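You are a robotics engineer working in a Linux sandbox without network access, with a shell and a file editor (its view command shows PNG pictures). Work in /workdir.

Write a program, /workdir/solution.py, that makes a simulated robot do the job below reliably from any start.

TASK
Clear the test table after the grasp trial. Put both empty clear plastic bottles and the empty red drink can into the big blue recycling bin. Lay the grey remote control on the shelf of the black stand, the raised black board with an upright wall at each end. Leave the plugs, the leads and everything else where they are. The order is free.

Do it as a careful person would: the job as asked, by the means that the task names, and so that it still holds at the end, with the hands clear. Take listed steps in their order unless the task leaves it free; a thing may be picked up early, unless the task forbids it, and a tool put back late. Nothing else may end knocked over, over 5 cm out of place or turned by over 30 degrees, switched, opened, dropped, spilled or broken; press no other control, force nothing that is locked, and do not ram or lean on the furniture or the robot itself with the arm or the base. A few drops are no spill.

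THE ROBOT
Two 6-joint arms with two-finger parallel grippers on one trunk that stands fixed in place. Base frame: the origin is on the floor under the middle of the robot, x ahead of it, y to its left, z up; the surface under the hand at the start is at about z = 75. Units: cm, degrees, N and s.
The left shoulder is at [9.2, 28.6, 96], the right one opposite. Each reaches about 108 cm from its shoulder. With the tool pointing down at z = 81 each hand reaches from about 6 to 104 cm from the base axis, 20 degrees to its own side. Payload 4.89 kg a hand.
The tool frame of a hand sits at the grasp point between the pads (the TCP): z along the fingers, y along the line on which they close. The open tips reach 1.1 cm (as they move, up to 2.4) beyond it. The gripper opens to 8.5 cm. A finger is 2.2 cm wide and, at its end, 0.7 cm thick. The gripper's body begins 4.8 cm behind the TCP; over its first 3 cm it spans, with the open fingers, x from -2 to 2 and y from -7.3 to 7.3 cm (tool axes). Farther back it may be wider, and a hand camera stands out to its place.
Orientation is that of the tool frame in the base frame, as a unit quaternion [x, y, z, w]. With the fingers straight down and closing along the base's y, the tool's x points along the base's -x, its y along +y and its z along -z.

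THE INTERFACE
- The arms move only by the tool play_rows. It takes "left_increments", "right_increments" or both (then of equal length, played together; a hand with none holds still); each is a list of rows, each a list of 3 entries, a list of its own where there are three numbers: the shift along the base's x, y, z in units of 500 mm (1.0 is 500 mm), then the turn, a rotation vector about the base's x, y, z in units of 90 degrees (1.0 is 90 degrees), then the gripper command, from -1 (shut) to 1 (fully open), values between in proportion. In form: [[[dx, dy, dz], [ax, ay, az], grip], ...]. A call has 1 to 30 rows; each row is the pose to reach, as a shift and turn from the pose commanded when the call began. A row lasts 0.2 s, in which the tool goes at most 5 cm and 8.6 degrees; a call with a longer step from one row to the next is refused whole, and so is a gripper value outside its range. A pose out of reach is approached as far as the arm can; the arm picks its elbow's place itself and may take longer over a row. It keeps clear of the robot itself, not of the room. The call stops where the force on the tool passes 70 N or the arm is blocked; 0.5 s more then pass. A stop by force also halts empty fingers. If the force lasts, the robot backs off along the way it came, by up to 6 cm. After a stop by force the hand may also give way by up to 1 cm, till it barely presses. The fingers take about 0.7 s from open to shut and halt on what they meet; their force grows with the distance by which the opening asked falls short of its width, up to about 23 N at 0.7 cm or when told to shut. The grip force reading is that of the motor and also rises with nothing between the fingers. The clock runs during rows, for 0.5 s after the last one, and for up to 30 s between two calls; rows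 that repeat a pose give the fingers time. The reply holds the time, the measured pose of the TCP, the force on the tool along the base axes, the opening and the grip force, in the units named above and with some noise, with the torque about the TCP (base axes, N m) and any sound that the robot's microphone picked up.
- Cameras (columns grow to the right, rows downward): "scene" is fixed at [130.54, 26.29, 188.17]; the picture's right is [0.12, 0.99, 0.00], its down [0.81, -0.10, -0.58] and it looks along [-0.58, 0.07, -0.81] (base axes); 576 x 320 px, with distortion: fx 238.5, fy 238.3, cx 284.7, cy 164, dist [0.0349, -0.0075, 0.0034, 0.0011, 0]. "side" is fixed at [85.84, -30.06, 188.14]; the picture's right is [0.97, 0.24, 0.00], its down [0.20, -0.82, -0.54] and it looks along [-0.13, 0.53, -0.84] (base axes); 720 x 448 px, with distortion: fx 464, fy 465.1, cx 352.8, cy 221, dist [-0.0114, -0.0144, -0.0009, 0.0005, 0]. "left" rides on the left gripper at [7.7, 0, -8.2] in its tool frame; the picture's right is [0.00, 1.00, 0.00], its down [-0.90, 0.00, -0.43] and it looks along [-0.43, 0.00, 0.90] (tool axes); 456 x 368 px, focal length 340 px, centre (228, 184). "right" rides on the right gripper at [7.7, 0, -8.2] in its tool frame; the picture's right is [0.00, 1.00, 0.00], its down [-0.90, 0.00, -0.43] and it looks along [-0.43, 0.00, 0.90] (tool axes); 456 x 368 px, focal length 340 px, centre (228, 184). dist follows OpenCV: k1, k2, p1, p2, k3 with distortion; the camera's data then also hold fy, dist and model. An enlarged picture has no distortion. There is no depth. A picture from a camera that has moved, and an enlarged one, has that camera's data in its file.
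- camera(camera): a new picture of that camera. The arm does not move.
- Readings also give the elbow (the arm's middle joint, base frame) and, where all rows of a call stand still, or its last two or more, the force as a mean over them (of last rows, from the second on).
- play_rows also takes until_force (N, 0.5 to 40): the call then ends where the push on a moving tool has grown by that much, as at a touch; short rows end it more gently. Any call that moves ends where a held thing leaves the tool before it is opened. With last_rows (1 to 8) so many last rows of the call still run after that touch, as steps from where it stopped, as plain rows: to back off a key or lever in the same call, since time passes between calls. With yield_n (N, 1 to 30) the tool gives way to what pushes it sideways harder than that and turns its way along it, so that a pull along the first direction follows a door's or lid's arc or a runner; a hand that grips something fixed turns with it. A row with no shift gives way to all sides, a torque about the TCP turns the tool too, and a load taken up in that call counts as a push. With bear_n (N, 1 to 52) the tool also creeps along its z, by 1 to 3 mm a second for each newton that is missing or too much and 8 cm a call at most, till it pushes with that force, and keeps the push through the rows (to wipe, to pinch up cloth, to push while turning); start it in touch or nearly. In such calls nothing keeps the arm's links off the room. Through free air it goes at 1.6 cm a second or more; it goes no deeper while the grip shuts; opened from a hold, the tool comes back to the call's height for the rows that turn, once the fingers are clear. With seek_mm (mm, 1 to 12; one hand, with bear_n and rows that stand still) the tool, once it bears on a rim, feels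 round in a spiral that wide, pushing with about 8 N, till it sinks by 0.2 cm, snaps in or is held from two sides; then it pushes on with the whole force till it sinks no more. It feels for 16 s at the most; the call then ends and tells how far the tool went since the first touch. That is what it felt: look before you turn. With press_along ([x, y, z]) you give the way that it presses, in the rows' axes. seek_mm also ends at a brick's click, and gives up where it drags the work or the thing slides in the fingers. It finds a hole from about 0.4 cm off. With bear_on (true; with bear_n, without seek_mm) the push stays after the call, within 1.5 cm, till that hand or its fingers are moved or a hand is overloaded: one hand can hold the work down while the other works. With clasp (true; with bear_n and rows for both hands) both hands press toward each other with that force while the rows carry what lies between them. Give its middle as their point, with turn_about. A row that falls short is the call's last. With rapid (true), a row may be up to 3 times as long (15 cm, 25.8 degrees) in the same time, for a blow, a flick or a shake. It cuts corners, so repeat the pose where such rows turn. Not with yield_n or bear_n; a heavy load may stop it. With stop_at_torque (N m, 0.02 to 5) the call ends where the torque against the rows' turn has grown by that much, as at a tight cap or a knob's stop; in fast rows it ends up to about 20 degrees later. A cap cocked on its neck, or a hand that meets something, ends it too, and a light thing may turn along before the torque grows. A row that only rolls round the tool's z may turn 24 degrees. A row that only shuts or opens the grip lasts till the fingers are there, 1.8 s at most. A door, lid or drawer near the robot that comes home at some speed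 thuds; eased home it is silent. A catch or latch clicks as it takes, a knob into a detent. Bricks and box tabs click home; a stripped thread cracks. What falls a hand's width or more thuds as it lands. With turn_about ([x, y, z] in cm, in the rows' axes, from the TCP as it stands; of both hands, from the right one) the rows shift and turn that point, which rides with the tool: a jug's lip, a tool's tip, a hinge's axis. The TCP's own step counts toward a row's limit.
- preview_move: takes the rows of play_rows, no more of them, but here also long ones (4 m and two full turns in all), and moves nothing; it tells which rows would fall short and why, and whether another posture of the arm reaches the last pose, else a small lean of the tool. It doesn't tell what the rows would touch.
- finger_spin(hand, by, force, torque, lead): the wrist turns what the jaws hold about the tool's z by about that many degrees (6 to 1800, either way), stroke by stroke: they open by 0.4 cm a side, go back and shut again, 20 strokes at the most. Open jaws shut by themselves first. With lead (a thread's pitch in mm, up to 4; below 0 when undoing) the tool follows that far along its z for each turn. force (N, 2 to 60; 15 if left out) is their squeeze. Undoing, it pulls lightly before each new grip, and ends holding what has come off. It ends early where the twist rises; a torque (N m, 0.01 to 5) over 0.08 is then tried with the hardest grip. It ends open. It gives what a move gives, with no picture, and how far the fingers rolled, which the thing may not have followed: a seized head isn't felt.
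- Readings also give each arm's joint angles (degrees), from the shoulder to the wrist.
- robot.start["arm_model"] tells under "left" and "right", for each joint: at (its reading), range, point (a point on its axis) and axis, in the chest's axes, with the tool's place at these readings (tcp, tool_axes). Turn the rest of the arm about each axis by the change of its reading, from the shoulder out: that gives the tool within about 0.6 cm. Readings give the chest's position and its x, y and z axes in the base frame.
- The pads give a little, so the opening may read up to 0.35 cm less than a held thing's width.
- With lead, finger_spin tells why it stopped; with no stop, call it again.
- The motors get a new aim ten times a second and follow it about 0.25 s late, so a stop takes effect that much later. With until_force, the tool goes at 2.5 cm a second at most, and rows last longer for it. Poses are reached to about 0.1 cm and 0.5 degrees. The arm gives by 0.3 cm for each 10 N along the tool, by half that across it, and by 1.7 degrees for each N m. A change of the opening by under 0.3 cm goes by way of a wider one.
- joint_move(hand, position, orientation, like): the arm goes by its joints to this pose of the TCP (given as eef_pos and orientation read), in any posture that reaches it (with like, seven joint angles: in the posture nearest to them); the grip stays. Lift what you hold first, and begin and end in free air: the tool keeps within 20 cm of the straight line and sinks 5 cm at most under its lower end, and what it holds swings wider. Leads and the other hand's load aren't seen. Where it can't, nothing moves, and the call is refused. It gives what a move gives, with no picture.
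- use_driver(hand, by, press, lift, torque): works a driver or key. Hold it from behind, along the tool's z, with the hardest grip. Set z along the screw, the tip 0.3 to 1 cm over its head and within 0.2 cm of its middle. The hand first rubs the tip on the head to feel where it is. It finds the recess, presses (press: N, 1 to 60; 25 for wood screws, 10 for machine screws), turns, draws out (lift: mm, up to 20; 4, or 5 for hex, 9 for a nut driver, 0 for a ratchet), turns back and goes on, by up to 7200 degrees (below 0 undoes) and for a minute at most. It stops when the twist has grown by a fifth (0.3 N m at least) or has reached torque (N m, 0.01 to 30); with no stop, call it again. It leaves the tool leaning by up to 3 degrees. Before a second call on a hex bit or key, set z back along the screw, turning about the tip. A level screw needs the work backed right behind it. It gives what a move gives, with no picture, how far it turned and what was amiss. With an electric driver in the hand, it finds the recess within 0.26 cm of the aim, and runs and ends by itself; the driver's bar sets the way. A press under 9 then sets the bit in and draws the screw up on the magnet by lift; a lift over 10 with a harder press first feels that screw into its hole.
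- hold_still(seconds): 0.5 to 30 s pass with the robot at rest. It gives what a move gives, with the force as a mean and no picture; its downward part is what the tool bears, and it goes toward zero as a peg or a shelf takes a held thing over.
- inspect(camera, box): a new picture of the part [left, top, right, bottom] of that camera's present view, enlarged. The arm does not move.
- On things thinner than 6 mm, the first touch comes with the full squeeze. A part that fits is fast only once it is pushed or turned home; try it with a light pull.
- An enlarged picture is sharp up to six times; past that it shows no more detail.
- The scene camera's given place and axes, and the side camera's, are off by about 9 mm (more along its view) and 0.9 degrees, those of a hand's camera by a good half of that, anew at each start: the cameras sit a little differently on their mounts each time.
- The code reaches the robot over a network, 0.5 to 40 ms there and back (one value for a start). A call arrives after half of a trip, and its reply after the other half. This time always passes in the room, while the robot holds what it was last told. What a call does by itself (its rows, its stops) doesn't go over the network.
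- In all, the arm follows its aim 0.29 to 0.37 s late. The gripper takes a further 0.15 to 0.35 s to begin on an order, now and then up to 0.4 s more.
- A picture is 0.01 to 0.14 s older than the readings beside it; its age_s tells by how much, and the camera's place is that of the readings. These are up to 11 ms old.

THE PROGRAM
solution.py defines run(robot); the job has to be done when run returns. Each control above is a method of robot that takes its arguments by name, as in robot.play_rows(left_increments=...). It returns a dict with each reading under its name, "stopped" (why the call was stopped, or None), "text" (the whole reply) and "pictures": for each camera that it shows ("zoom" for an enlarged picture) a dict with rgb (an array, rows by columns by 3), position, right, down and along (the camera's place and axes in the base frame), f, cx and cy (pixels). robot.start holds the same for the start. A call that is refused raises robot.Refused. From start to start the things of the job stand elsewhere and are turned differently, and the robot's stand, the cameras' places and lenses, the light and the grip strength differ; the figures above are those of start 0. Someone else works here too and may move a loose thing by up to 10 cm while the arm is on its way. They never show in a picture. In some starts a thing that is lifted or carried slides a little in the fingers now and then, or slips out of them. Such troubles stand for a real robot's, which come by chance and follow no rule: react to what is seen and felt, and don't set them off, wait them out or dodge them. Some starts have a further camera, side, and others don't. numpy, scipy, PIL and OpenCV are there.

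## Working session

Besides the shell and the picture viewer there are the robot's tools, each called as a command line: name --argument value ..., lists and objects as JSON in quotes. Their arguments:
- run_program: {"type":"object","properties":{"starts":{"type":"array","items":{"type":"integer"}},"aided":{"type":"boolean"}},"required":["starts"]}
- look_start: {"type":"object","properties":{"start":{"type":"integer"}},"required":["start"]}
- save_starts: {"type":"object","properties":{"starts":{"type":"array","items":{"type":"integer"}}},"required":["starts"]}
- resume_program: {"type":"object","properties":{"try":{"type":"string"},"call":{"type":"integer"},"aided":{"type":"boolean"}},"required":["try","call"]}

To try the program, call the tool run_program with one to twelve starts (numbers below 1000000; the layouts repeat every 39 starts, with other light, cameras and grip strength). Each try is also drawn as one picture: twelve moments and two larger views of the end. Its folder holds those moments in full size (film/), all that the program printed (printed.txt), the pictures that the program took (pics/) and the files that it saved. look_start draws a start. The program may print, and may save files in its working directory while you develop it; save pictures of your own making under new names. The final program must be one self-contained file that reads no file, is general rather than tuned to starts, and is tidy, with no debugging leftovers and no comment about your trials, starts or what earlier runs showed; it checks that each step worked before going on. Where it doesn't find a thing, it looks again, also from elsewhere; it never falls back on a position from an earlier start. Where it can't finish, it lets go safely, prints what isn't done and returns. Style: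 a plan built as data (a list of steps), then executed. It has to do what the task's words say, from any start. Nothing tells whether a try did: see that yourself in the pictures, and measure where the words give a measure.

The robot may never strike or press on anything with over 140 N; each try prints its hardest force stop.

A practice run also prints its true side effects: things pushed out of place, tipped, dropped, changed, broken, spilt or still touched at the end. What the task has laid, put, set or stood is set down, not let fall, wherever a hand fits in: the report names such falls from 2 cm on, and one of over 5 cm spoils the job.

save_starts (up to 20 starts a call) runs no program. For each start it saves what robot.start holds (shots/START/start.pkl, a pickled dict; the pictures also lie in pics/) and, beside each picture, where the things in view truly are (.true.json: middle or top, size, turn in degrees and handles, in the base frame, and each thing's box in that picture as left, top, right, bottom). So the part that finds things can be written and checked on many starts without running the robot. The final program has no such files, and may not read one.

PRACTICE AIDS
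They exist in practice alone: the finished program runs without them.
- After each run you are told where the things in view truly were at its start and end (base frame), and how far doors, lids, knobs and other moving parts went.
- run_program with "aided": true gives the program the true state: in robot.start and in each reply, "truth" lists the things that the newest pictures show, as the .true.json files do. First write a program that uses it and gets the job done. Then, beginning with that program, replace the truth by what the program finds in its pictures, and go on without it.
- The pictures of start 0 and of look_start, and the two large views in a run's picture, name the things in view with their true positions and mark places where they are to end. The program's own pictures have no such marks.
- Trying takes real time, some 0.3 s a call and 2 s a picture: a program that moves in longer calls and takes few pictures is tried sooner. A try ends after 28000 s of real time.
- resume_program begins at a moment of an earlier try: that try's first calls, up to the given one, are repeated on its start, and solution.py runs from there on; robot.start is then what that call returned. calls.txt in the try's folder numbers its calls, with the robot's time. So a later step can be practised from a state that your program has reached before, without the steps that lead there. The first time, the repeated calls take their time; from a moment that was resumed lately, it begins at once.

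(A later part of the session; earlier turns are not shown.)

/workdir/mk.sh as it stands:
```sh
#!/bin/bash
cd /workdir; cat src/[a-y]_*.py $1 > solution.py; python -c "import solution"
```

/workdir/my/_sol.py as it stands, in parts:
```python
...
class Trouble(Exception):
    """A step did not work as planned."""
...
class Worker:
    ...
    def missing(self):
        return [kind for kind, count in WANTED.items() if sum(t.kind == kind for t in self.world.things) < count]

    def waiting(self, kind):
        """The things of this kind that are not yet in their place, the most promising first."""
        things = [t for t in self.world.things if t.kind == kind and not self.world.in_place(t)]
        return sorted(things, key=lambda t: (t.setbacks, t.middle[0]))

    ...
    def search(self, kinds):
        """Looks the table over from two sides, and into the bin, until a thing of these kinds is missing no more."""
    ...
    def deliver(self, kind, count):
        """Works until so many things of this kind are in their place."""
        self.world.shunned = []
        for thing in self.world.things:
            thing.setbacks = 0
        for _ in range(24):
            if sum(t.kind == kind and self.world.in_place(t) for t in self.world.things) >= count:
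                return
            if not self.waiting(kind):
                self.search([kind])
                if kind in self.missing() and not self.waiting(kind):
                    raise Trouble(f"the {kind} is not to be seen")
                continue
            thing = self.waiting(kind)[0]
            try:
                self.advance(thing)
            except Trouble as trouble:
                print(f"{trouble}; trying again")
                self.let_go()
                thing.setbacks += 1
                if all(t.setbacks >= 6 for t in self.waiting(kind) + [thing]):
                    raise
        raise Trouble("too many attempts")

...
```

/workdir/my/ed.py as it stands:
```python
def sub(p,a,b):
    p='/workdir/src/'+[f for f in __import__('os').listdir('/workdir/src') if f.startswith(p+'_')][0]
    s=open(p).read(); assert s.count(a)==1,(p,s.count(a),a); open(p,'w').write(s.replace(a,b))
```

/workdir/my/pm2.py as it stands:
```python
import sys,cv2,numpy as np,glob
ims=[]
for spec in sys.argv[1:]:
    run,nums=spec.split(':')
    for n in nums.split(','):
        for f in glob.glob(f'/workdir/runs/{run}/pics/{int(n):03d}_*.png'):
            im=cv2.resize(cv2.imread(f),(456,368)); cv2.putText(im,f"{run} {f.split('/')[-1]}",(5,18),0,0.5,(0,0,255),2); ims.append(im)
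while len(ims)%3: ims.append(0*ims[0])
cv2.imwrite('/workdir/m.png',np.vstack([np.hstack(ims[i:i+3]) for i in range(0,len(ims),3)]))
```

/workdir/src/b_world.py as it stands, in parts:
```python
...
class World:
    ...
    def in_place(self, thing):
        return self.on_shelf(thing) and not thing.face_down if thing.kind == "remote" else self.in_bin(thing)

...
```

View /workdir/runs/052_start83/film.png

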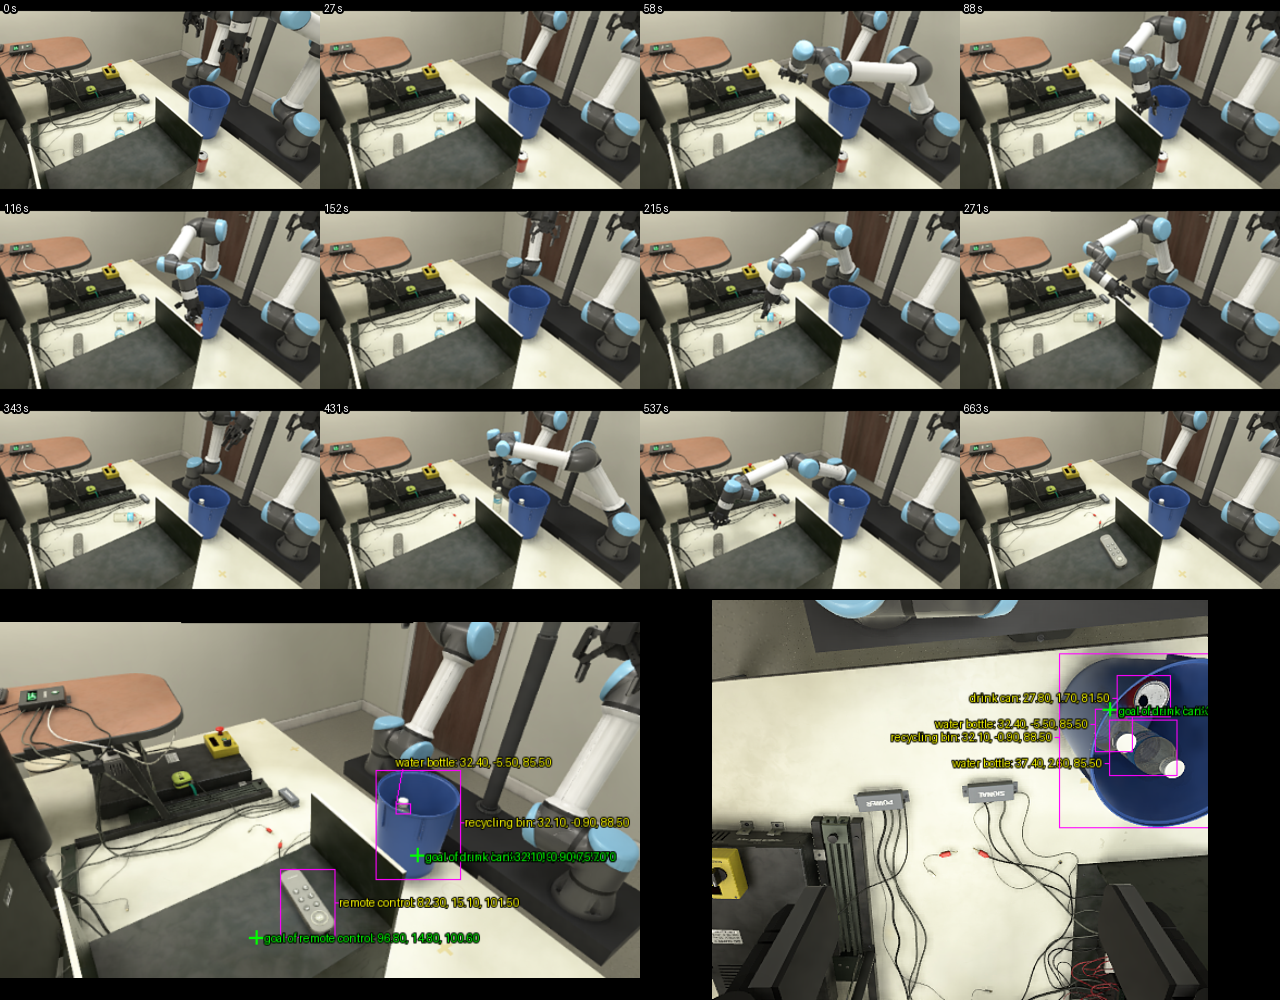

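```bash
cd /workdir && python my/pm2.py 052_start83:289,304,317,331,119,126 && echo ok
```

```text
ok
```

View /workdir/m.png

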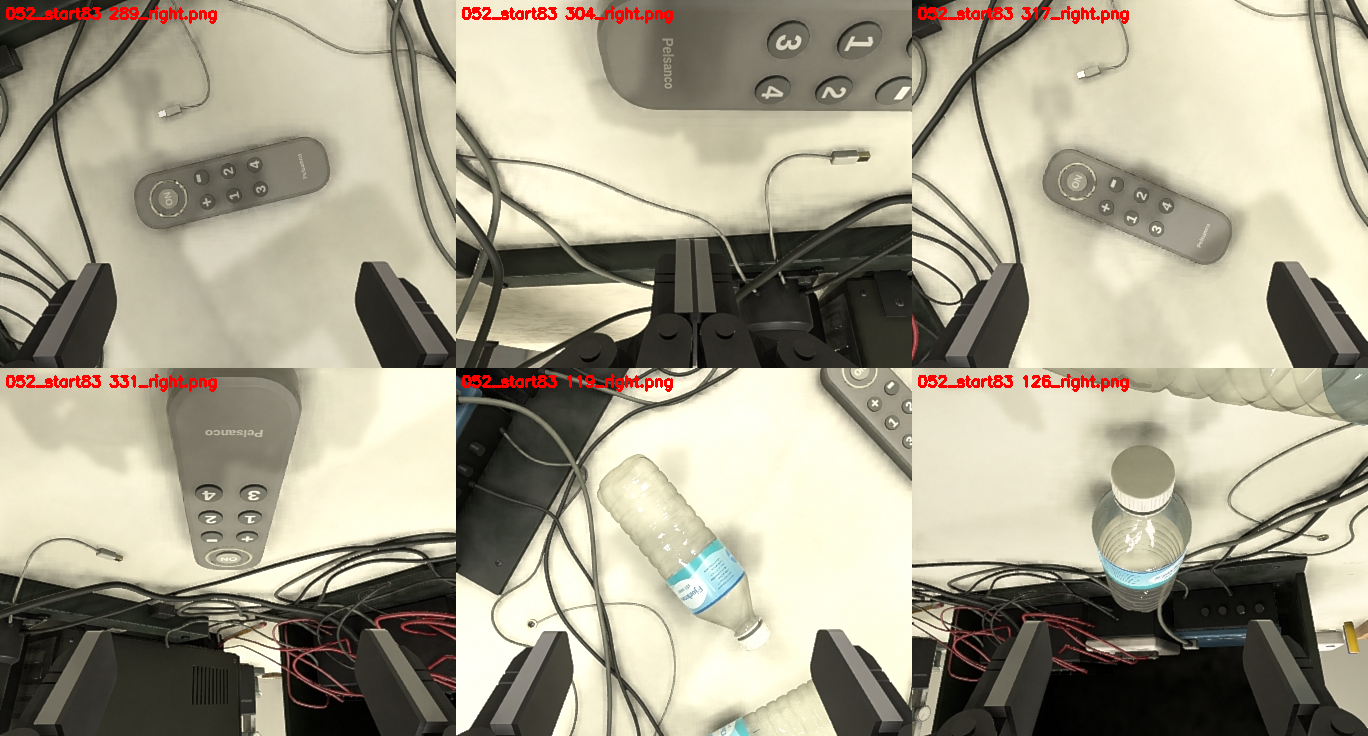

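```bash
cd /workdir && python my/pm2.py 052_start83:102,108,119,126,132,137 && sed -n 86,116p runs/052_start83/calls.txt | tr '\n' ';'
```

```text
86 170.8 s inspect;87 171.1 s camera;88 176.2 s play_rows;89 177.9 s play_rows;90 178.9 s hold_still;91 180.6 s play_rows;92 182.8 s play_rows;93 183.8 s play_rows;94 189.0 s play_rows;95 190.7 s play_rows;96 190.7 s camera;97 191.5 s inspect;98 195.3 s play_rows;99 202.0 s play_rows;100 203.7 s play_rows;101 203.7 s inspect;102 203.9 s camera;103 208.3 s play_rows;104 210.0 s play_rows;105 214.6 s play_rows;106 216.0 s play_rows;107 216.1 s camera;108 217.6 s inspect;109 221.9 s play_rows;110 225.8 s play_rows;111 225.8 s inspect;112 226.1 s camera;113 231.0 s play_rows;114 232.7 s play_rows;115 233.7 s hold_still;116 235.3 s play_rows;
```

View /workdir/m.png

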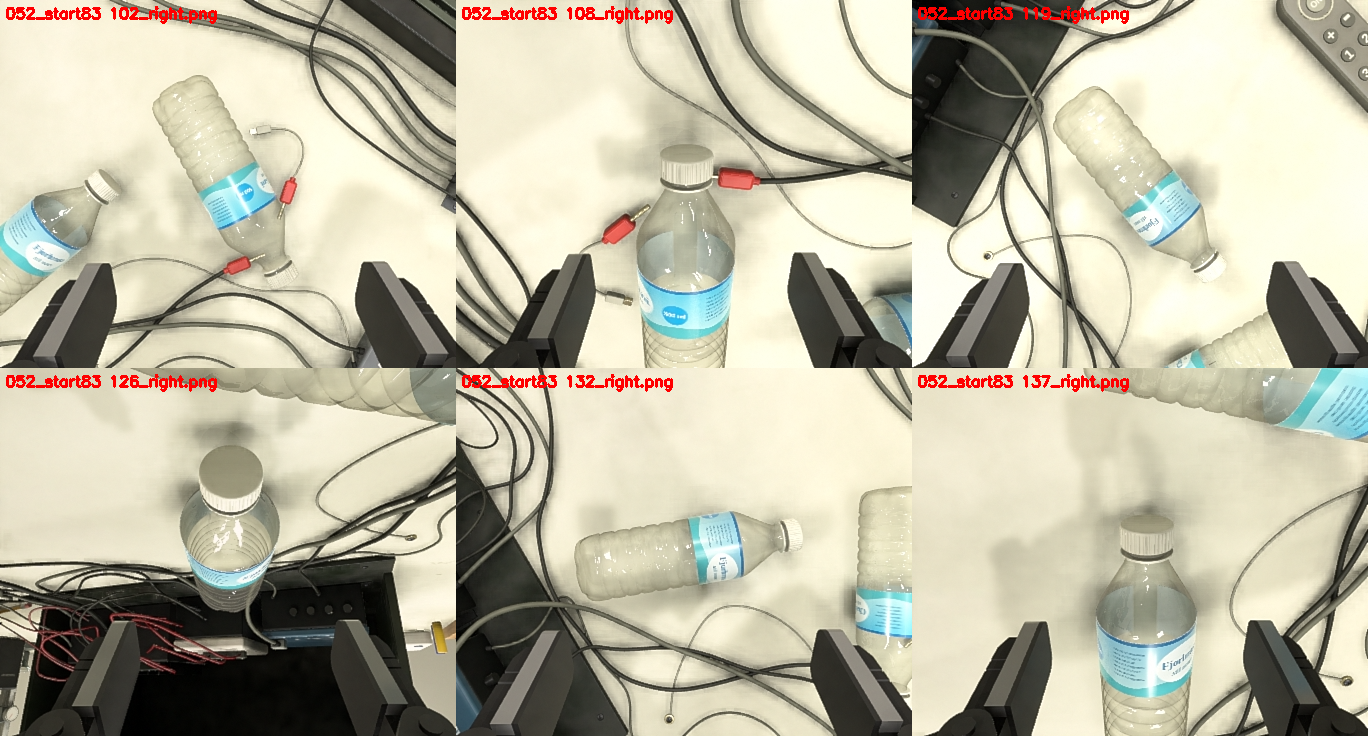

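```bash
cd /workdir/my && cat > e61.py <<'EOF'
from ed import *
sub('h', '''            if sum(t.kind == kind and self.world.in_place(t) for t in self.world.things) >= count:
                return
            if not self.waiting(kind):
                self.search([kind])
                if kind in self.missing() and not self.waiting(kind):
                    raise Trouble(f"the {kind} is not to be seen")
                continue
''', '''            if self.delivered(kind) < count and kind in self.missing():
                self.search([kind])
            if self.delivered(kind) >= count:
                return
            if not self.waiting(kind):
                raise Trouble(f"the {kind} is not to be seen")
''')
sub('h', '''    def waiting(self, kind):
''', '''    def delivered(self, kind):
        return sum(t.kind == kind and self.world.in_place(t) for t in self.world.things)

    def waiting(self, kind):
''')
EOF
python e61.py && cd .. && cat my/z_drop.py && cat src/d_grasp.py
```

```text
import os,time
DR=np.random.default_rng(int(time.time()*1000)%2**31)
TODROP={k:1 for k in ('can','bottle','remote')}
_carry=Worker.carry; _sweep=Body.sweep; ARM=[None]
def carry(s,kind,t):
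    ARM[0]=(kind,t.place.hand) if TODROP[kind]>0 else None
    try: return _carry(s,kind,t)
    finally: ARM[0]=None
def sweep(s,hand,a,b,**k):
    if not ARM[0] or ARM[0][1]!=hand or DR.random()>np.linalg.norm((b-a)*SWEEP)/50: return _sweep(s,hand,a,b,**k)
    kind=ARM[0][0]; ARM[0]=None; TODROP[kind]-=1
    _sweep(s,hand,a,a+DR.uniform(0.1,0.9)*(b-a),**k)
    s.set_grip(hand,FULL_OPENING)
    print('DROP',kind,s.pose(hand)[:3,3].round())
    return 'the held thing left the tool'
Worker.carry,Body.sweep=carry,sweep


# ---------------------------------------------------------------- choosing grasps and places

CAP = 9.1    # from a bottle's middle to the middle of its cap
GOOD = 2.0   # the score of a transfer with room to spare


@dataclass
class Grasp:
    """One way to take a thing."""
    held: np.ndarray    # the thing's pose in the tool frame
    width: float        # between the pads when they hold it
    opening: float      # on the way there
    cost: float
    tools: np.ndarray   # the tool poses that give this grasp


@dataclass
class Reach:
    """A straight way in, from a hover pose to the goal, and back."""
    hand: str
    hover: np.ndarray
    goal: np.ndarray
    opening: float
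    score: float


def tilted_tool(point, along, tilt, flip):
    """A tool that closes across the level direction along, its wrist tilted over toward that side."""
    c, s = np.cos(np.radians(tilt)), np.sin(np.radians(tilt))
    return frame(point, flip * (s * Z - c * along), -c * Z - s * along)


def grasps_of(thing):
    """The ways in which a thing can be taken as it lies or stands."""
    grasps = []

    def add(tools, width, opening, cost):
        tools = tools.reshape(-1, 4, 4)
        grasps.append(Grasp(np.linalg.inv(tools[0]) @ thing.pose, width, opening, cost, tools))

    for flip in (1, -1):
        if thing.standing:
            point, width = (CAP + 0.6, 3.1) if thing.kind == "bottle" else (3.0, 6.6)
            for tilt in (0, 12, 24, 32)[flip < 0:]:
                tools = tilted_tool(thing.middle + point * Z, level(np.arange(0, 360, 15.0)), tilt, flip)
                add(tools, width, FULL_OPENING, tilt / 40)
        elif thing.kind == "remote":
            for offset, tilt in grid(np.arange(-5.4, 5.5, 1.8), np.arange(-48, 49, 8)).T:
                tool = tilted_tool(thing.middle + offset * thing.axis, thing.axis, tilt, flip)
                tool = shifted(tool, -(tip_reach(5.3) - 0.5) * tool[:3, 2])
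                low = tool[2, 3] + tip_reach(5.3) * tool[2, 2] - 1.1 * abs(tool[2, 0])
                tool = shifted(tool, (thing.middle[2] - REMOTE_THICKNESS / 2 + 0.3 - low) * Z)
                add(tool, 5.3, FULL_OPENING, (offset / 4) ** 2 + abs(tilt) / 60)
        else:
            holds = [(CAP, 3.1, 0), (1.5, 6.4, 1)] if thing.kind == "bottle" else [(2, 6.6, 0), (-2, 6.6, 0)]
            for (point, width, cost), tilt in itertools.product(holds, (56, 50, 44, 38, 28, 15, 0)):
                tool = tilted_tool(thing.middle + point * thing.axis, np.sign(point) * thing.axis, tilt, flip)
                add(shifted(tool, -0.8 * tool[:3, 2]), width, min(width + 4, FULL_OPENING), cost + tilt / 100)
    return grasps


def awkward_grasps(thing):
    """More ways to take a bottle or can that has rolled against something: anywhere along it, and from aslant."""
    holds = [(-7, 6.4), (-3, 6.4), (1.5, 6.4), (CAP, 3.1)] if thing.kind == "bottle" else [(-3.8, 6.6), (0, 6.6), (3.5, 6.6)]
    rolls = np.array([turned(roll * thing.axis) for roll in (0, -15, 15, -28, 28, -38, 38)])
    grasps = []
    for (point, width), tilt, flip in itertools.product(holds, (0, -25, 25, -45, 45), (1, -1)):
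        tool = tilted_tool(point * thing.axis, thing.axis, tilt, flip)
        tools = shifted(rolls @ shifted(tool, -0.8 * tool[:3, 2]), thing.middle)
        cost = abs(point) / 15 + abs(tilt) / 100
        grasps.append(Grasp(np.linalg.inv(tools[0]) @ thing.pose, width, width + 1.3, cost, tools))
    return grasps


def load_of(kind, held):
    """The held thing's balls in the tool frame."""
    return np.c_[place_points(held, BALLS[kind][:, :3]), BALLS[kind][:, 3]]


def best_reach(world, hand, goals, ways_out, opening, load=None, costs=0.0, enough=1.2):
    """Of the goals with their straight ways out, the one with the most room and the least cost."""
    hovers = shifted(goals, ways_out)
    shares = np.array([0, 0.08, 0.2, 0.35, 0.5, 0.75, 1])
    joints = solve_joints(hand, shifted(goals[:, None], shares[:, None] * (hovers - goals)[:, None, :3, 3]))
    joints[np.abs(np.diff(joints, axis=1)).max((1, 2)) > 45] = np.nan
    costs = costs + np.maximum(22 - joints[..., 2].min(1), 0) / 10 + np.abs(joints[:, 0, 5]) / 400
    for reach in world.shunned:
        if reach.hand == hand:
            costs = np.where(np.abs(joints[:, 0] - solve_joints(hand, reach.goal))[:, :5].max(1) < 15, np.inf, costs)
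    order = np.flatnonzero(np.isfinite(costs))
    order, best = order[np.argsort(costs[order])], None
    for first in range(0, len(order), 200):
        some = order[first:first + 200]
        if best and 2 * enough - costs[some[0]] <= best.score:
            break
        room = np.full(len(some), float(enough))
        for i in range(len(shares)):
            fits = room > 0
            spare = world.clearance(hand, joints[some[fits], i], opening, load)
            room[fits] = np.minimum(room[fits], np.where(spare > 0, spare + 0.3 * shares[i], spare))
        scores = np.where(room > 0, 2 * room - costs[some], -np.inf)
        if scores.max() > (best.score if best else -np.inf):
            i = some[scores.argmax()]
            best = Reach(hand, hovers[i], goals[i], opening, scores.max())
    return best


def has_way(world, reach):
    """Whether the arm has a free way between its parked posture and the hover pose."""
    clearance = partial(world.clearance, reach.hand, opening=reach.opening)
    return bool(find_path(PARKED, solve_joints(reach.hand, reach.hover), clearance, np.random.default_rng(0)))


def reach_to_pick(world, hand, thing, grasp):
    _, across, ahead = grasp.tools[:, :3, :3].transpose(2, 0, 1)
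    ways_out = 9 * unit(Z - across[:, 2:] * across - ahead)  # up and back, but never toward one of the pads
    return best_reach(world.without(thing), hand, grasp.tools, ways_out, grasp.opening)


def resting(kind, held, feet, turn):
    """The poses of a held thing that is set down on these points: the remote flat, the others upright."""
    if kind == "remote":
        return frame(feet + REMOTE_THICKNESS / 2 * Z, level(turn), Z * -np.sign(held[2, 2]))
    up = Z if kind == "bottle" else Z * -np.sign(held[2, 0])
    return frame(feet + OUTLINES[kind][-1, 0] * Z, up, level(turn))


def best_place(world, hand, kind, held, opening, poses, way_out, costs=0.0):
    """The best Reach that brings the held thing to one of these poses. way_out: so far up and so far back."""
    goals = poses @ np.linalg.inv(held)
    load = load_of(kind, shifted(held, 1.5 * goals[0, 2, :3]))  # raised, since it is meant to touch what is under it
    return best_reach(world, hand, goals, way_out[0] * Z - way_out[1] * goals[:, :3, 2], opening, load, costs)


def reach_into_bin(world, hand, kind, held, width, tried=()):
    """Where to stand a bottle or the can in the bin: near the wall, which leaves room for the others."""
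    ring, bearing, turn = grid((5.0, 4.2), np.arange(0, 360, 15), np.arange(0, 360, 15))
    feet = np.r_[world.bin, BIN_FLOOR] + ring[:, None] * level(bearing)
    costs = 5.0 - ring
    for thing in filter(world.in_bin, world.things):
        costs = costs + np.abs(np.linalg.norm((feet - thing.middle)[:, :2], axis=1) - 8.7) / 2
    for point in tried:
        costs = costs + np.maximum(7 - np.linalg.norm((feet - point)[:, :2], axis=1), 0)
    poses, opening, way_out = resting(kind, held, feet, turn), min(width + 2, FULL_OPENING), (BIN_HEIGHT + 3, 0)
    reach = best_place(world, hand, kind, held, opening, poses, way_out, costs)
    if not reach and kind == "can" and any(map(world.in_bin, world.things)):  # the hand has to ease the bottles aside
        reach = best_place(world.outside_bin(), hand, kind, held, opening, poses, way_out, costs)
    return reach


def reach_onto_shelf(world, hand, kind, held, width, tried=()):
    """Where to lay the remote, all of it well inside the shelf's edges."""
    x, y, turn = grid(np.arange(-20, 13, 2.5), np.arange(-10, 11, 2.5), np.arange(0, 360, 12))
    poses = resting(kind, held, np.c_[x, y, np.full(len(x), SHELF_HEIGHT)], turn)
    corners = np.abs(place_points(poses, BALLS[kind][:, :3])).max(1) + 1.05
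    border = np.minimum(SHELF_LENGTH / 2 - corners[:, 0], SHELF_WIDTH / 2 - corners[:, 1])
    poses, costs = world.stand @ poses[border > 2], np.maximum(6 - border[border > 2], 0) / 3
    for point in tried:
        costs = costs + np.maximum(7 - np.linalg.norm(poses[:, :2, 3] - point[:2], axis=1), 0)
    return best_place(world, hand, kind, held, FULL_OPENING, poses, (5, 3), costs)


def reach_onto_table(world, hand, kind, held, width, spot, tried=()):
    """How to set a thing down on this spot of the table."""
    poses = resting(kind, held, np.r_[spot, TABLE], np.arange(0, 360, 10.0))
    return best_place(world, hand, kind, held, FULL_OPENING, poses, (5, 6))


def reach_to_lay(world, hand, kind, held, width, spot, tried=()):
    """How to lay a bottle or the can on its side on this spot of the table."""
    poses = frame(np.r_[spot, TABLE + OUTLINES[kind][:, 1].max()], level(np.arange(0, 360, 10.0)), Z)
    return best_place(world, hand, kind, held, FULL_OPENING, poses, (5, 3))


DESTINATIONS = {"bottle": reach_into_bin, "can": reach_into_bin, "remote": reach_onto_shelf}


@dataclass
class Transfer:
    """Taking a thing and setting it down."""
    grasp: Grasp
    pick: Reach
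    place: Reach
    destination: callable  # finds the place anew when something has changed

    @property
    def score(self):
        return self.pick.score - self.grasp.cost + self.place.score


def plan_picks(world, thing, grasps=grasps_of):
    """The (grasp, reach) pairs with which the thing can be taken, the best first."""
    picks = [(grasp, reach_to_pick(world, hand, thing, grasp)) for grasp in grasps(thing) for hand in HANDS]
    return sorted(((g, p) for g, p in picks if p), key=lambda gp: gp[0].cost - gp[1].score)[:40]


def plan_transfer(world, thing, picks, destination):
    best = None
    for grasp, pick in picks:
        if best and pick.score - grasp.cost + 2.0 <= best.score:
            break
        place = destination(world.without(thing), pick.hand, thing.kind, grasp.held, grasp.width)
        if place and (best is None or Transfer(grasp, pick, place, destination).score > best.score):
            best = Transfer(grasp, pick, place, destination)
    return best


def plan_delivery(world, thing):
    return plan_transfer(world, thing, plan_picks(world, thing), DESTINATIONS[thing.kind])


def bare_spots(world, thing):
    """The bare spots of the table with room for the thing, those on its way to the bin first."""
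    spots = place_points(world.stand, BARE_SPOTS)
    spots = spots[world.without(thing).distance(spots + 6 * Z) > (13 if thing.kind == "remote" else 9)]
    ways = np.linalg.norm(spots - thing.middle, axis=1) + 0.5 * np.linalg.norm(spots[:, :2] - world.bin, axis=1)
    return spots[np.argsort(ways), :2]


def plan_relay(world, thing, picks):
    """A transfer to a bare spot of the table from which the thing is easy to deliver, or None."""
    for spot in bare_spots(world, thing):
        relay = plan_transfer(world, thing, picks[:12], partial(reach_onto_table, spot=spot))
        if relay and relay.score > min(GOOD, picks[0][1].score - picks[0][0].cost + 1):
            onward = plan_delivery(world.without(thing), Thing(thing.kind, relay.place.goal @ relay.grasp.held))
            if onward and onward.score > GOOD:
                return relay
    return None


def plan_rescue(world, thing):
    """A transfer that takes a lying bottle or can in any way at all and lays it on a bare spot, or None."""
    picks = plan_picks(world, thing, awkward_grasps)
    for spot in bare_spots(world, thing):
        rescue = plan_transfer(world, thing, picks[:12], partial(reach_to_lay, spot=spot))
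        if rescue and rescue.place.score > GOOD:
            return rescue
    return None


@dataclass
class Swing:
    """A pull with the shut fingertips that swings one end of the remote toward the robot."""
    pick: Reach
    stroke: np.ndarray
    outcome: np.ndarray  # the remote's likely pose after it


def plan_swing(world, remote, toward):
    """How to hook the far side of the remote near one end and draw that end toward this shoulder."""
    away = np.cross(Z, remote.axis)
    away *= np.sign(away @ (remote.middle - toward))
    turn, tilt, low, along = grid(np.arange(-72, 73, 8), (15, 25, 33, 40, 46), (0.5,), (6.0, 6.7, 7.3))
    lean = level(np.degrees(np.arctan2(-away[1], -away[0])) + turn)
    finger = np.array([(x, y, tip_reach(0) - back) for x in (-1.1, 1.1) for y in (-0.7, 0.7) for back in np.arange(0, 3, 0.1)])
    options = []
    for end, flip, hand in itertools.product((1, -1), (1, -1), HANDS):
        tools = tilted_tool(np.zeros(3), lean, tilt[:, None], flip)
        points = place_points(tools, finger)
        rise = low - points[..., 2].min(1)
        nearest = np.where(points[..., 2] + rise[:, None] < REMOTE_THICKNESS, points @ away, np.inf).min(1)
        sideways = OUTLINES["remote"][:, 1].max() + 0.55 - nearest
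        tip = end * along - tip_reach(0) * tools[:, :3, 2] @ remote.axis
        goals = shifted(tools, remote.middle + np.outer(tip, remote.axis) + np.outer(sideways, away)
                        + np.outer(rise - REMOTE_THICKNESS / 2, Z))
        pivot = remote.middle - 6 * end * remote.axis
        spin = turned(42 * np.cross(away, end * remote.axis))
        outcome = shifted(spin @ shifted(remote.pose, -pivot), pivot)
        stroke = (outcome - remote.pose)[:3] @ (6.5 * end, 0, 0, 1) - 0.55 * away
        costs = abs(turn) / 45 + tilt / 60 + 2 * low + along / 2
        for share in (0.5, 1):
            after = solve_joints(hand, shifted(goals, share * stroke))
            raised = solve_joints(hand, shifted(goals, share * stroke + 6 * Z))
            fits = np.minimum(*(world.without(remote).clearance(hand, q, 0) for q in (after, raised))) > 0.2
            costs = np.where(fits, costs, np.inf)
        ways_out = 7 * unit(Z - 0.3 * tools[:, :3, 2] * (1, 1, 0))
        reach = best_reach(world.without(remote), hand, goals, ways_out, 0, costs=costs)
        if reach:
            gain = np.linalg.norm(remote.middle - toward) - np.linalg.norm(outcome[:3] @ (6 * end, 0, 0, 1) - toward)
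            options.append((reach.score + gain / 2, Swing(reach, stroke, outcome)))
    return max(options, key=lambda option: option[0])[1] if options else None


@dataclass
class Handover:
    """Turning the remote over: one hand offers it in free air, and the other takes it from the side of its buttons."""
    grasp: Grasp
    pick: Reach
    offer: Reach
    onward: Transfer


def plan_offer(world, hand, grasp, onward):
    """The Reaches with which this hand offers the remote and the other takes it with the onward grasp, or None."""
    x, y, height = grid((38, 50), range(-36, 37, 12), (22, 32, 42))
    spots = np.c_[x, y, TABLE + height][np.hypot(x - world.bin[0], y - world.bin[1]) > 2 * BIN_RIM]
    turns = Rotation.from_euler("ZYZ", grid(range(0, 360, 30), (50, 90, 130), range(0, 360, 45)).T, degrees=True).as_matrix()
    poses = frame(spots[:, None], turns[..., 0], turns[..., 2]).reshape(-1, 4, 4)
    roles = {hand: grasp, other(hand): onward}
    goals = {name: poses @ np.linalg.inv(role.held) for name, role in roles.items()}
    hovers = {name: shifted(goal, -15 * goal[:, :3, 2]) for name, goal in goals.items()}
    joints = {name: solve_joints(name, np.array([goals[name], hovers[name]])) for name in HANDS}
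    some = np.flatnonzero(np.all([np.abs(q[1] - q[0]).max(1) < 45 for q in joints.values()], 0))
    (left, radii, _), (right, _, _) = (arm_balls(name, joints[name][0, some]) for name in HANDS)
    rooms = [world.clearance(name, joints[name][:, some], load=load_of("remote", roles[name].held)).min(0) for name in HANDS]
    room = np.min([*rooms, (ball_distance(left, right, radii) - radii).min(1) - 2 * SELF_MARGIN], 0)
    some, room = some[room > 2], room[room > 2]
    for i in some[np.argsort(poses[some, 2, 3] / 10 - np.minimum(room, 4))[:4]]:
        reaches = [Reach(name, hovers[name][i], goals[name][i], FULL_OPENING, GOOD) for name in roles]
        met = replace(world, joints={name: joints[name][0, i] for name in HANDS})
        if all(has_way(met, reach) for reach in reaches):
            return reaches
    return None


def plan_handover(world, remote, picks):
    """A Handover that begins with one of these picks and ends on the shelf or on a bare spot, or None."""
    rest, face_up = world.without(remote), Thing("remote", np.eye(4))
    onwards = sorted((g for g in grasps_of(face_up) if g.held[2, 2] < -0.85), key=lambda g: g.cost)
    for grasp, pick in picks[:12]:
        held_at = np.linalg.inv(grasp.held)[0, 3]
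        for onward in [g for g in onwards if abs(np.linalg.inv(g.held)[0, 3] - held_at) > 5][:4]:
            reaches = plan_offer(rest, pick.hand, grasp, onward)
            if reaches:
                offered, takes = Thing("remote", reaches[0].goal @ grasp.held), [(onward, reaches[1])]
                transfer = plan_transfer(rest, offered, takes, reach_onto_shelf) or plan_relay(rest, offered, takes)
                if transfer:
                    return Handover(grasp, pick, reaches[0], transfer)
    return None


def best_move(world, thing):
    """A Transfer that delivers the thing, else a move that prepares that, else None."""
    picks = plan_picks(world, thing)
    if thing.face_down:
        handover = plan_handover(world, thing, picks)
        if handover or world.on_shelf(thing):
            return handover
    direct = plan_transfer(world, thing, picks, DESTINATIONS[thing.kind])
    if direct and direct.score > GOOD:
        return direct
    if thing.kind == "remote":
        shoulders = [SHOULDER * mirror for mirror in HANDS.values()]
        toward = min(shoulders, key=lambda s: np.linalg.norm(s - thing.middle))
        swing = plan_swing(world, thing, toward)
        onward = swing and plan_delivery(world.without(thing), Thing("remote", swing.outcome))
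        if onward and (not direct or onward.score > direct.score + 1.5):
            return swing
        if direct:
            return direct
    move = picks and plan_relay(world, thing, picks) or direct
    stuck = not move and world.leeway and thing.kind != "remote" and not thing.standing
    return plan_rescue(world, thing) if stuck else move


def plan_job(world, thing):
    """The best move to whose beginning the arm has a free way, or None."""
    for _ in range(5):
        move = best_move(world, thing)
        if not move or has_way(world, move.pick):
            return move
        world = replace(world, shunned=world.shunned + [move.pick])
    return None


LANE = 32.0  # the bin is carried along the table's near edge, with its middle at this x


def bin_route(start, end):
    """Corners of the bin's way from one spot to another."""
    corners = [start, np.array([LANE, start[1]]), np.array([LANE, end[1]]), end]
    return corners if abs(end[1] - start[1]) > 6 else [start, end]


def plan_bin_move(world, spot):
    """The Reach for pinching the bin's rim and carrying it to this spot, or None."""
    route = bin_route(world.bin, spot)
    stations = np.concatenate([np.linspace(a, b, int(np.linalg.norm(b - a) / 4) + 2) for a, b in zip(route, route[1:])])
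    outside = world.outside_bin()
    ring = level(np.arange(0, 360, 10.0))
    wall = np.concatenate([(BIN_FOOT + 0.6 + 2 * h / BIN_HEIGHT) * ring + (TABLE + h) * Z for h in (1, 10, 26)])
    rooms = [replace(outside, bin=None).distance(wall + np.r_[station, 0]).min() for station in stations]
    if min(rooms) < min(1.0, rooms[0] - 0.1, rooms[-1] - 0.1) or rooms[-1] < 0:
        return None
    bearing, flip = grid(np.arange(0, 360, 15), (1, -1))
    down = unit(-Z - 0.08 * level(bearing))
    tools = frame(np.r_[world.bin, TABLE + BIN_HEIGHT - 0.8] + (BIN_RIM - 0.55) * level(bearing),
                  flip[:, None] * level(bearing + 90), down)
    best = None
    for hand in HANDS:
        moved = [shifted(tools, np.r_[station - world.bin, 0]) for station in stations]
        joints = np.array([solve_joints(hand, poses) for poses in moved + [shifted(moved[-1], 7 * Z)]])
        room = np.min([replace(outside, bin=station).clearance(hand, q, 5)
                       for station, q in zip([*stations, spot], joints)], 0)
        smooth = np.abs(np.diff(joints, axis=0)).max((0, 2)) < 40
        costs = np.where(smooth & (room > 0), np.maximum(1 - room, 0) + np.abs(np.cos(np.radians(bearing))) / 2, np.inf)
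        reach = best_reach(outside, hand, tools, 7 * Z, 5, costs=costs)
        if reach and (best is None or reach.score > best.score):
            best = reach
    return best


def plan_bin_return(world, home):
    """The spot at or just before the bin's own place to which it can be brought back, and the Reach for that."""
    for spot in home - np.outer((0, 1, 2), (1, 0)):
        reach = plan_bin_move(world, spot)
        if reach:
            return spot, reach
    return None


def find_bin_spot(world, thing, home):
    """A spot for the bin that frees the way for this thing and from which it can be brought back, or None."""
    for shift in (26, -26, 34, -34, 18, -18, 44, -44):
        spot = np.array([LANE, world.bin[1] - shift * np.sign(world.bin[1])])
        trial = world.with_bin_at(spot)
        if plan_bin_move(world, spot) and plan_bin_return(replace(trial, things=[]), home) and plan_job(trial, thing):
            return spot
    return None


CAMERA = frame((7.7, 0, -8.2), Y, unit(np.array([-0.4304, 0, 0.9027])))  # in the tool frame: x right, z along its view


def plan_view(world, postures, point, distance, tilt, avoid=()):
    """The hand and the tool pose that show the point from about this distance and tilt, unlike the views to avoid."""
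    far, lean, heading, roll = grid((1, 1.3, 1.7), range(0, 61, 12), range(0, 360, 24), range(0, 360, 30))
    along = np.sin(np.radians(lean))[:, None] * level(heading) - np.cos(np.radians(lean))[:, None] * Z
    right = unit(np.cross(along, level(roll)))
    eyes = point - (distance * far)[:, None] * along
    sights = eyes[:, None] + np.linspace(0.1, 0.9, 16)[:, None] * (point - eyes)[:, None]
    others = replace(world, things=[t for t in world.things if np.linalg.norm(t.middle - point) > 4])
    hidden = (others.distance(sights) < 1.2).any(1)
    costs = np.abs(lean - tilt) + 60 * (far - 1) + 200 * hidden
    costs += sum(30 * (along @ seen[:3, 2] > 0.9) + 30 * (right @ seen[:3, 0] > 0.35) for seen in avoid)
    tools = frame(eyes, right, along) @ np.linalg.inv(CAMERA)
    best, least = None, np.inf
    for hand, posture in postures.items():
        joints = solve_joints(hand, tools)
        total = costs + 0.1 * np.linalg.norm((joints - posture) * SWEEP, axis=1) - 10 * (np.abs(posture - PARKED).max() > 3)
        total += np.maximum(25 - joints[:, 2], 0)
        order = np.argsort(total)[:np.isfinite(total).sum()]
        for some in np.array_split(order, len(order) // 150 + 1):
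            free = some[world.clearance(hand, joints[some]) > 2]
            if len(free):
                if total[free[0]] < least:
                    best, least = (hand, tools[free[0]]), total[free[0]]
                break
    return best
```

```bash
cd /workdir && sed "s/^TODROP=.*/TODROP={'can':0,'bottle':1,'remote':0}/" my/z_drop.py > my/z_drop_b.py && ./mk.sh "my/z_log.py my/z_drop_b.py"
```

```text
(no output)
```

run_program --starts '[5,12,26,33]' --aided true

```text
start 5: the program ran to its end; ended at 639 s after 304 calls; force stops 0; side effects: none; picture: runs/053_start5/film.png
truly, at the start (base frame, cm): water bottle middle [69.4, -34.9, 78.1], turned -121.0 degrees; recycling bin middle [32.1, -0.9, 88.5], turned 83.0 degrees; water bottle middle [83.1, -19.7, 78.1], turned -21.0 degrees; drink can middle [56.1, 21.3, 81.1], turned -26.0 degrees; remote control middle [105.4, -31.1, 75.9], turned 73.0 degrees; black stand shelf top [96.8, 14.8, 100.6], turned -90.0 degrees
truly, at the end (base frame, cm): water bottle middle [37.4, 0.5, 85.5], turned 144.0 degrees; recycling bin middle [32.1, -0.9, 88.5], turned 83.0 degrees; water bottle middle [30.7, -5.9, 85.5], turned -75.0 degrees; drink can middle [28.2, 1.4, 81.5], turned 155.0 degrees; remote control middle [82.7, 14.8, 101.5], turned 84.0 degrees; black stand shelf top [96.8, 14.8, 100.6], turned -90.0 degrees
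truly, parts that move: rail carriage slides from 0 (shut) to 90 (open) mm: 0 at the start, 0 to 0 on the way, 0 at the end; remote page three button slides from 0 (shut) to 1 (open) mm: -0 at the start, -0 to -0 on the way, -0 at the end; remote page one button slides from 0 (shut) to 1 (open) mm: -0 at the start, -0 to -0 on the way, -0 at the end; remote brighter button slides from 0 (shut) to 1 (open) mm: -0 at the start, -0 to -0 on the way, -0 at the end; remote page four button slides from 0 (shut) to 1 (open) mm: -0 at the start, -0 to -0 on the way, -0 at the end; remote page two button slides from 0 (shut) to 1 (open) mm: -0 at the start, -0 to -0 on the way, -0 at the end; remote dimmer button slides from 0 (shut) to 1 (open) mm: -0 at the start, -0 to -0 on the way, -0 at the end; remote power button slides from 0 (shut) to 1 (open) mm: -0 at the start, -0 to -0 on the way, -0 at the end
24 p6 mount 5 0.85
27 p8 mount 6 0.86
31 p10 mount 7 0.85
36 p13 mount 8 0.85
87 p24 mount 9 0.85
144 p29 mount 10 0.85
150 p31 mount 11 0.85
180 p34 DROP bottle [ 48. -27.  97.]
180 p34 the bottle slipped out of the fingers; trying again
184 p35 mount 12 0.85
188 p36 mount 13 0.85
188 p36 search remote[106.3,-31.4,76.0]73 err 1.0 0d t0 | bottle[83.6,-19.9,78.2]-110 err 0.6 0d t90 | bottle[19.2,-42.1,78.2]-88 err 3.9 2d t90
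196 p37 mount 14 0.85
203 p39 mount 15 0.84
203 p40 the bottle is out of reach; trying again
215 p41 mount 16 0.84
639 p112 All is done.

start 12: the program ran to its end; ended at 540 s after 240 calls; force stops 0; side effects: none; picture: runs/053_start12/film.png
truly, at the start (base frame, cm): water bottle middle [69.4, -39.9, 78.1], turned -121.0 degrees; recycling bin middle [36.0, -4.7, 88.5], turned -88.0 degrees; water bottle middle [83.1, -24.7, 78.1], turned -21.0 degrees; drink can middle [54.8, 34.7, 81.1], turned -65.0 degrees; remote control middle [107.0, -31.8, 75.9], turned -99.0 degrees; black stand shelf top [96.8, 9.8, 100.6], turned -90.0 degrees
truly, at the end (base frame, cm): water bottle middle [39.8, -7.9, 85.5], turned -76.0 degrees; recycling bin middle [36.0, -4.7, 88.5], turned -88.0 degrees; water bottle middle [37.3, 0.0, 85.5], turned 120.0 degrees; drink can middle [31.3, -6.2, 81.5], turned 129.0 degrees; remote control middle [82.5, 9.8, 101.5], turned -108.0 degrees; black stand shelf top [96.8, 9.8, 100.6], turned -90.0 degrees
truly, parts that move: turntable run button slides from 0 (shut) to 2 (open) mm: -0 at the start, -0 to -0 on the way, -0 at the end; turntable platter turns from 0 (shut) to 360 (open) degrees: 0 at the start, 0 to 0 on the way, 0 at the end; rail carriage slides from 0 (shut) to 90 (open) mm: 0 at the start, 0 to 0 on the way, 0 at the end; remote page two button slides from 0 (shut) to 1 (open) mm: -0 at the start, -0 to -0 on the way, -0 at the end; remote dimmer button slides from 0 (shut) to 1 (open) mm: -0 at the start, -0 to -0 on the way, -0 at the end; remote page four button slides from 0 (shut) to 1 (open) mm: -0 at the start, -0 to -0 on the way, -0 at the end; remote page one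 button slides from 0 (shut) to 1 (open) mm: -0 at the start, -0 to -0 on the way, -0 at the end; remote brighter button slides from 0 (shut) to 1 (open) mm: -0 at the start, -0 to -0 on the way, -0 at the end
170 p31 DROP bottle [ 59. -38.  89.]
170 p31 the bottle slipped out of the fingers; trying again
540 p81 All is done.

start 26: the program ran to its end; ended at 540 s after 259 calls; force stops 0; side effects: none; picture: runs/053_start26/film.png
truly, at the start (base frame, cm): water bottle middle [69.4, -34.9, 78.1], turned -121.0 degrees; recycling bin middle [35.4, -4.4, 88.5], turned -179.0 degrees; water bottle middle [83.1, -19.7, 78.1], turned -21.0 degrees; drink can middle [62.4, 14.1, 81.1], turned 179.0 degrees; remote control middle [98.6, -29.7, 75.9], turned -89.0 degrees; black stand shelf top [96.8, 14.8, 100.6], turned -90.0 degrees
truly, at the end (base frame, cm): water bottle middle [36.5, 0.4, 85.5], turned -79.0 degrees; recycling bin middle [35.4, -4.4, 88.5], turned -179.0 degrees; water bottle middle [39.1, -8.0, 85.5], turned 0.0 degrees; drink can middle [30.5, -5.8, 81.5], turned 29.0 degrees; remote control middle [82.2, 14.9, 101.5], turned -95.0 degrees; black stand shelf top [96.8, 14.8, 100.6], turned -90.0 degrees
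truly, parts that move: rail carriage slides from 0 (shut) to 90 (open) mm: 0 at the start, 0 to 0 on the way, 0 at the end; remote page one button slides from 0 (shut) to 1 (open) mm: -0 at the start, -0 to -0 on the way, -0 at the end; remote power button slides from 0 (shut) to 1 (open) mm: -0 at the start, -0 to -0 on the way, -0 at the end; remote page four button slides from 0 (shut) to 1 (open) mm: -0 at the start, -0 to -0 on the way, -0 at the end; remote page two button slides from 0 (shut) to 1 (open) mm: -0 at the start, -0 to -0 on the way, -0 at the end; remote dimmer button slides from 0 (shut) to 1 (open) mm: -0 at the start, -0 to -0 on the way, -0 at the end; remote page three button slides from 0 (shut) to 1 (open) mm: -0 at the start, -0 to -0 on the way, -0 at the end; remote brighter button slides from 0 (shut) to 1 (open) mm: -0 at the start, -0 to -0 on the way, -0 at the end
191 p38 DROP bottle [ 55. -32.  91.]
191 p38 the bottle slipped out of the fingers; trying again
540 p91 All is done.

start 33: the program ran to its end; ended at 673 s after 316 calls; force stops 0; side effects: none; picture: runs/053_start33/film.png
truly, at the start (base frame, cm): water bottle middle [69.4, -4.9, 78.1], turned -121.0 degrees; recycling bin middle [37.6, 50.8, 88.5], turned 90.0 degrees; water bottle middle [83.1, 10.3, 78.1], turned -21.0 degrees; drink can middle [62.8, 37.8, 81.1], turned -177.0 degrees; remote control middle [100.6, -0.6, 75.9], turned 98.0 degrees; black stand shelf top [96.8, 44.8, 100.6], turned -90.0 degrees
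truly, at the end (base frame, cm): water bottle middle [32.0, 52.0, 85.5], turned 173.0 degrees; recycling bin middle [37.6, 50.8, 88.5], turned 90.0 degrees; water bottle middle [41.3, 54.2, 85.5], turned 165.0 degrees; drink can middle [39.1, 46.1, 81.5], turned -30.0 degrees; remote control middle [94.7, 45.1, 101.5], turned 120.0 degrees; black stand shelf top [96.8, 44.8, 100.6], turned -90.0 degrees
truly, parts that move: remote power button slides from 0 (shut) to 1 (open) mm: -0 at the start, -0 to -0 on the way, -0 at the end; remote brighter button slides from 0 (shut) to 1 (open) mm: -0 at the start, -0 to -0 on the way, -0 at the end; remote page one button slides from 0 (shut) to 1 (open) mm: -0 at the start, -0 to -0 on the way, -0 at the end; remote page three button slides from 0 (shut) to 1 (open) mm: -0 at the start, -0 to -0 on the way, -0 at the end; remote dimmer button slides from 0 (shut) to 1 (open) mm: -0 at the start, -0 to -0 on the way, -0 at the end; remote page two button slides from 0 (shut) to 1 (open) mm: -0 at the start, -0 to -0 on the way, -0 at the end; remote page four button slides from 0 (shut) to 1 (open) mm: -0 at the start, -0 to -0 on the way, -0 at the end
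265 p45 DROP bottle [62. 15. 95.]
265 p45 the bottle slipped out of the fingers; trying again
611 p93 the remote seems to have been moved; trying again
673 p102 All is done.
```

```bash
cd /workdir && ./mk.sh && cp solution.py my/solution_054.py && awk 'length>128' solution.py | wc -l && grep -nE "open\(|pickle|truth|debug|TODO" solution.py; diff my/solution_052.py solution.py; md5sum solution.py
```

```text
0
1544a1545,1547
>     def delivered(self, kind):
>         return sum(t.kind == kind and self.world.in_place(t) for t in self.world.things)
> 
1894c1897,1899
<             if sum(t.kind == kind and self.world.in_place(t) for t in self.world.things) >= count:
---
>             if self.delivered(kind) < count and kind in self.missing():
>                 self.search([kind])
>             if self.delivered(kind) >= count:
1897,1900c1902
<                 self.search([kind])
<                 if kind in self.missing() and not self.waiting(kind):
<                     raise Trouble(f"the {kind} is not to be seen")
<                 continue
---
>                 raise Trouble(f"the {kind} is not to be seen")
2570e15c217e0091684e32cb321bc318  solution.py
```

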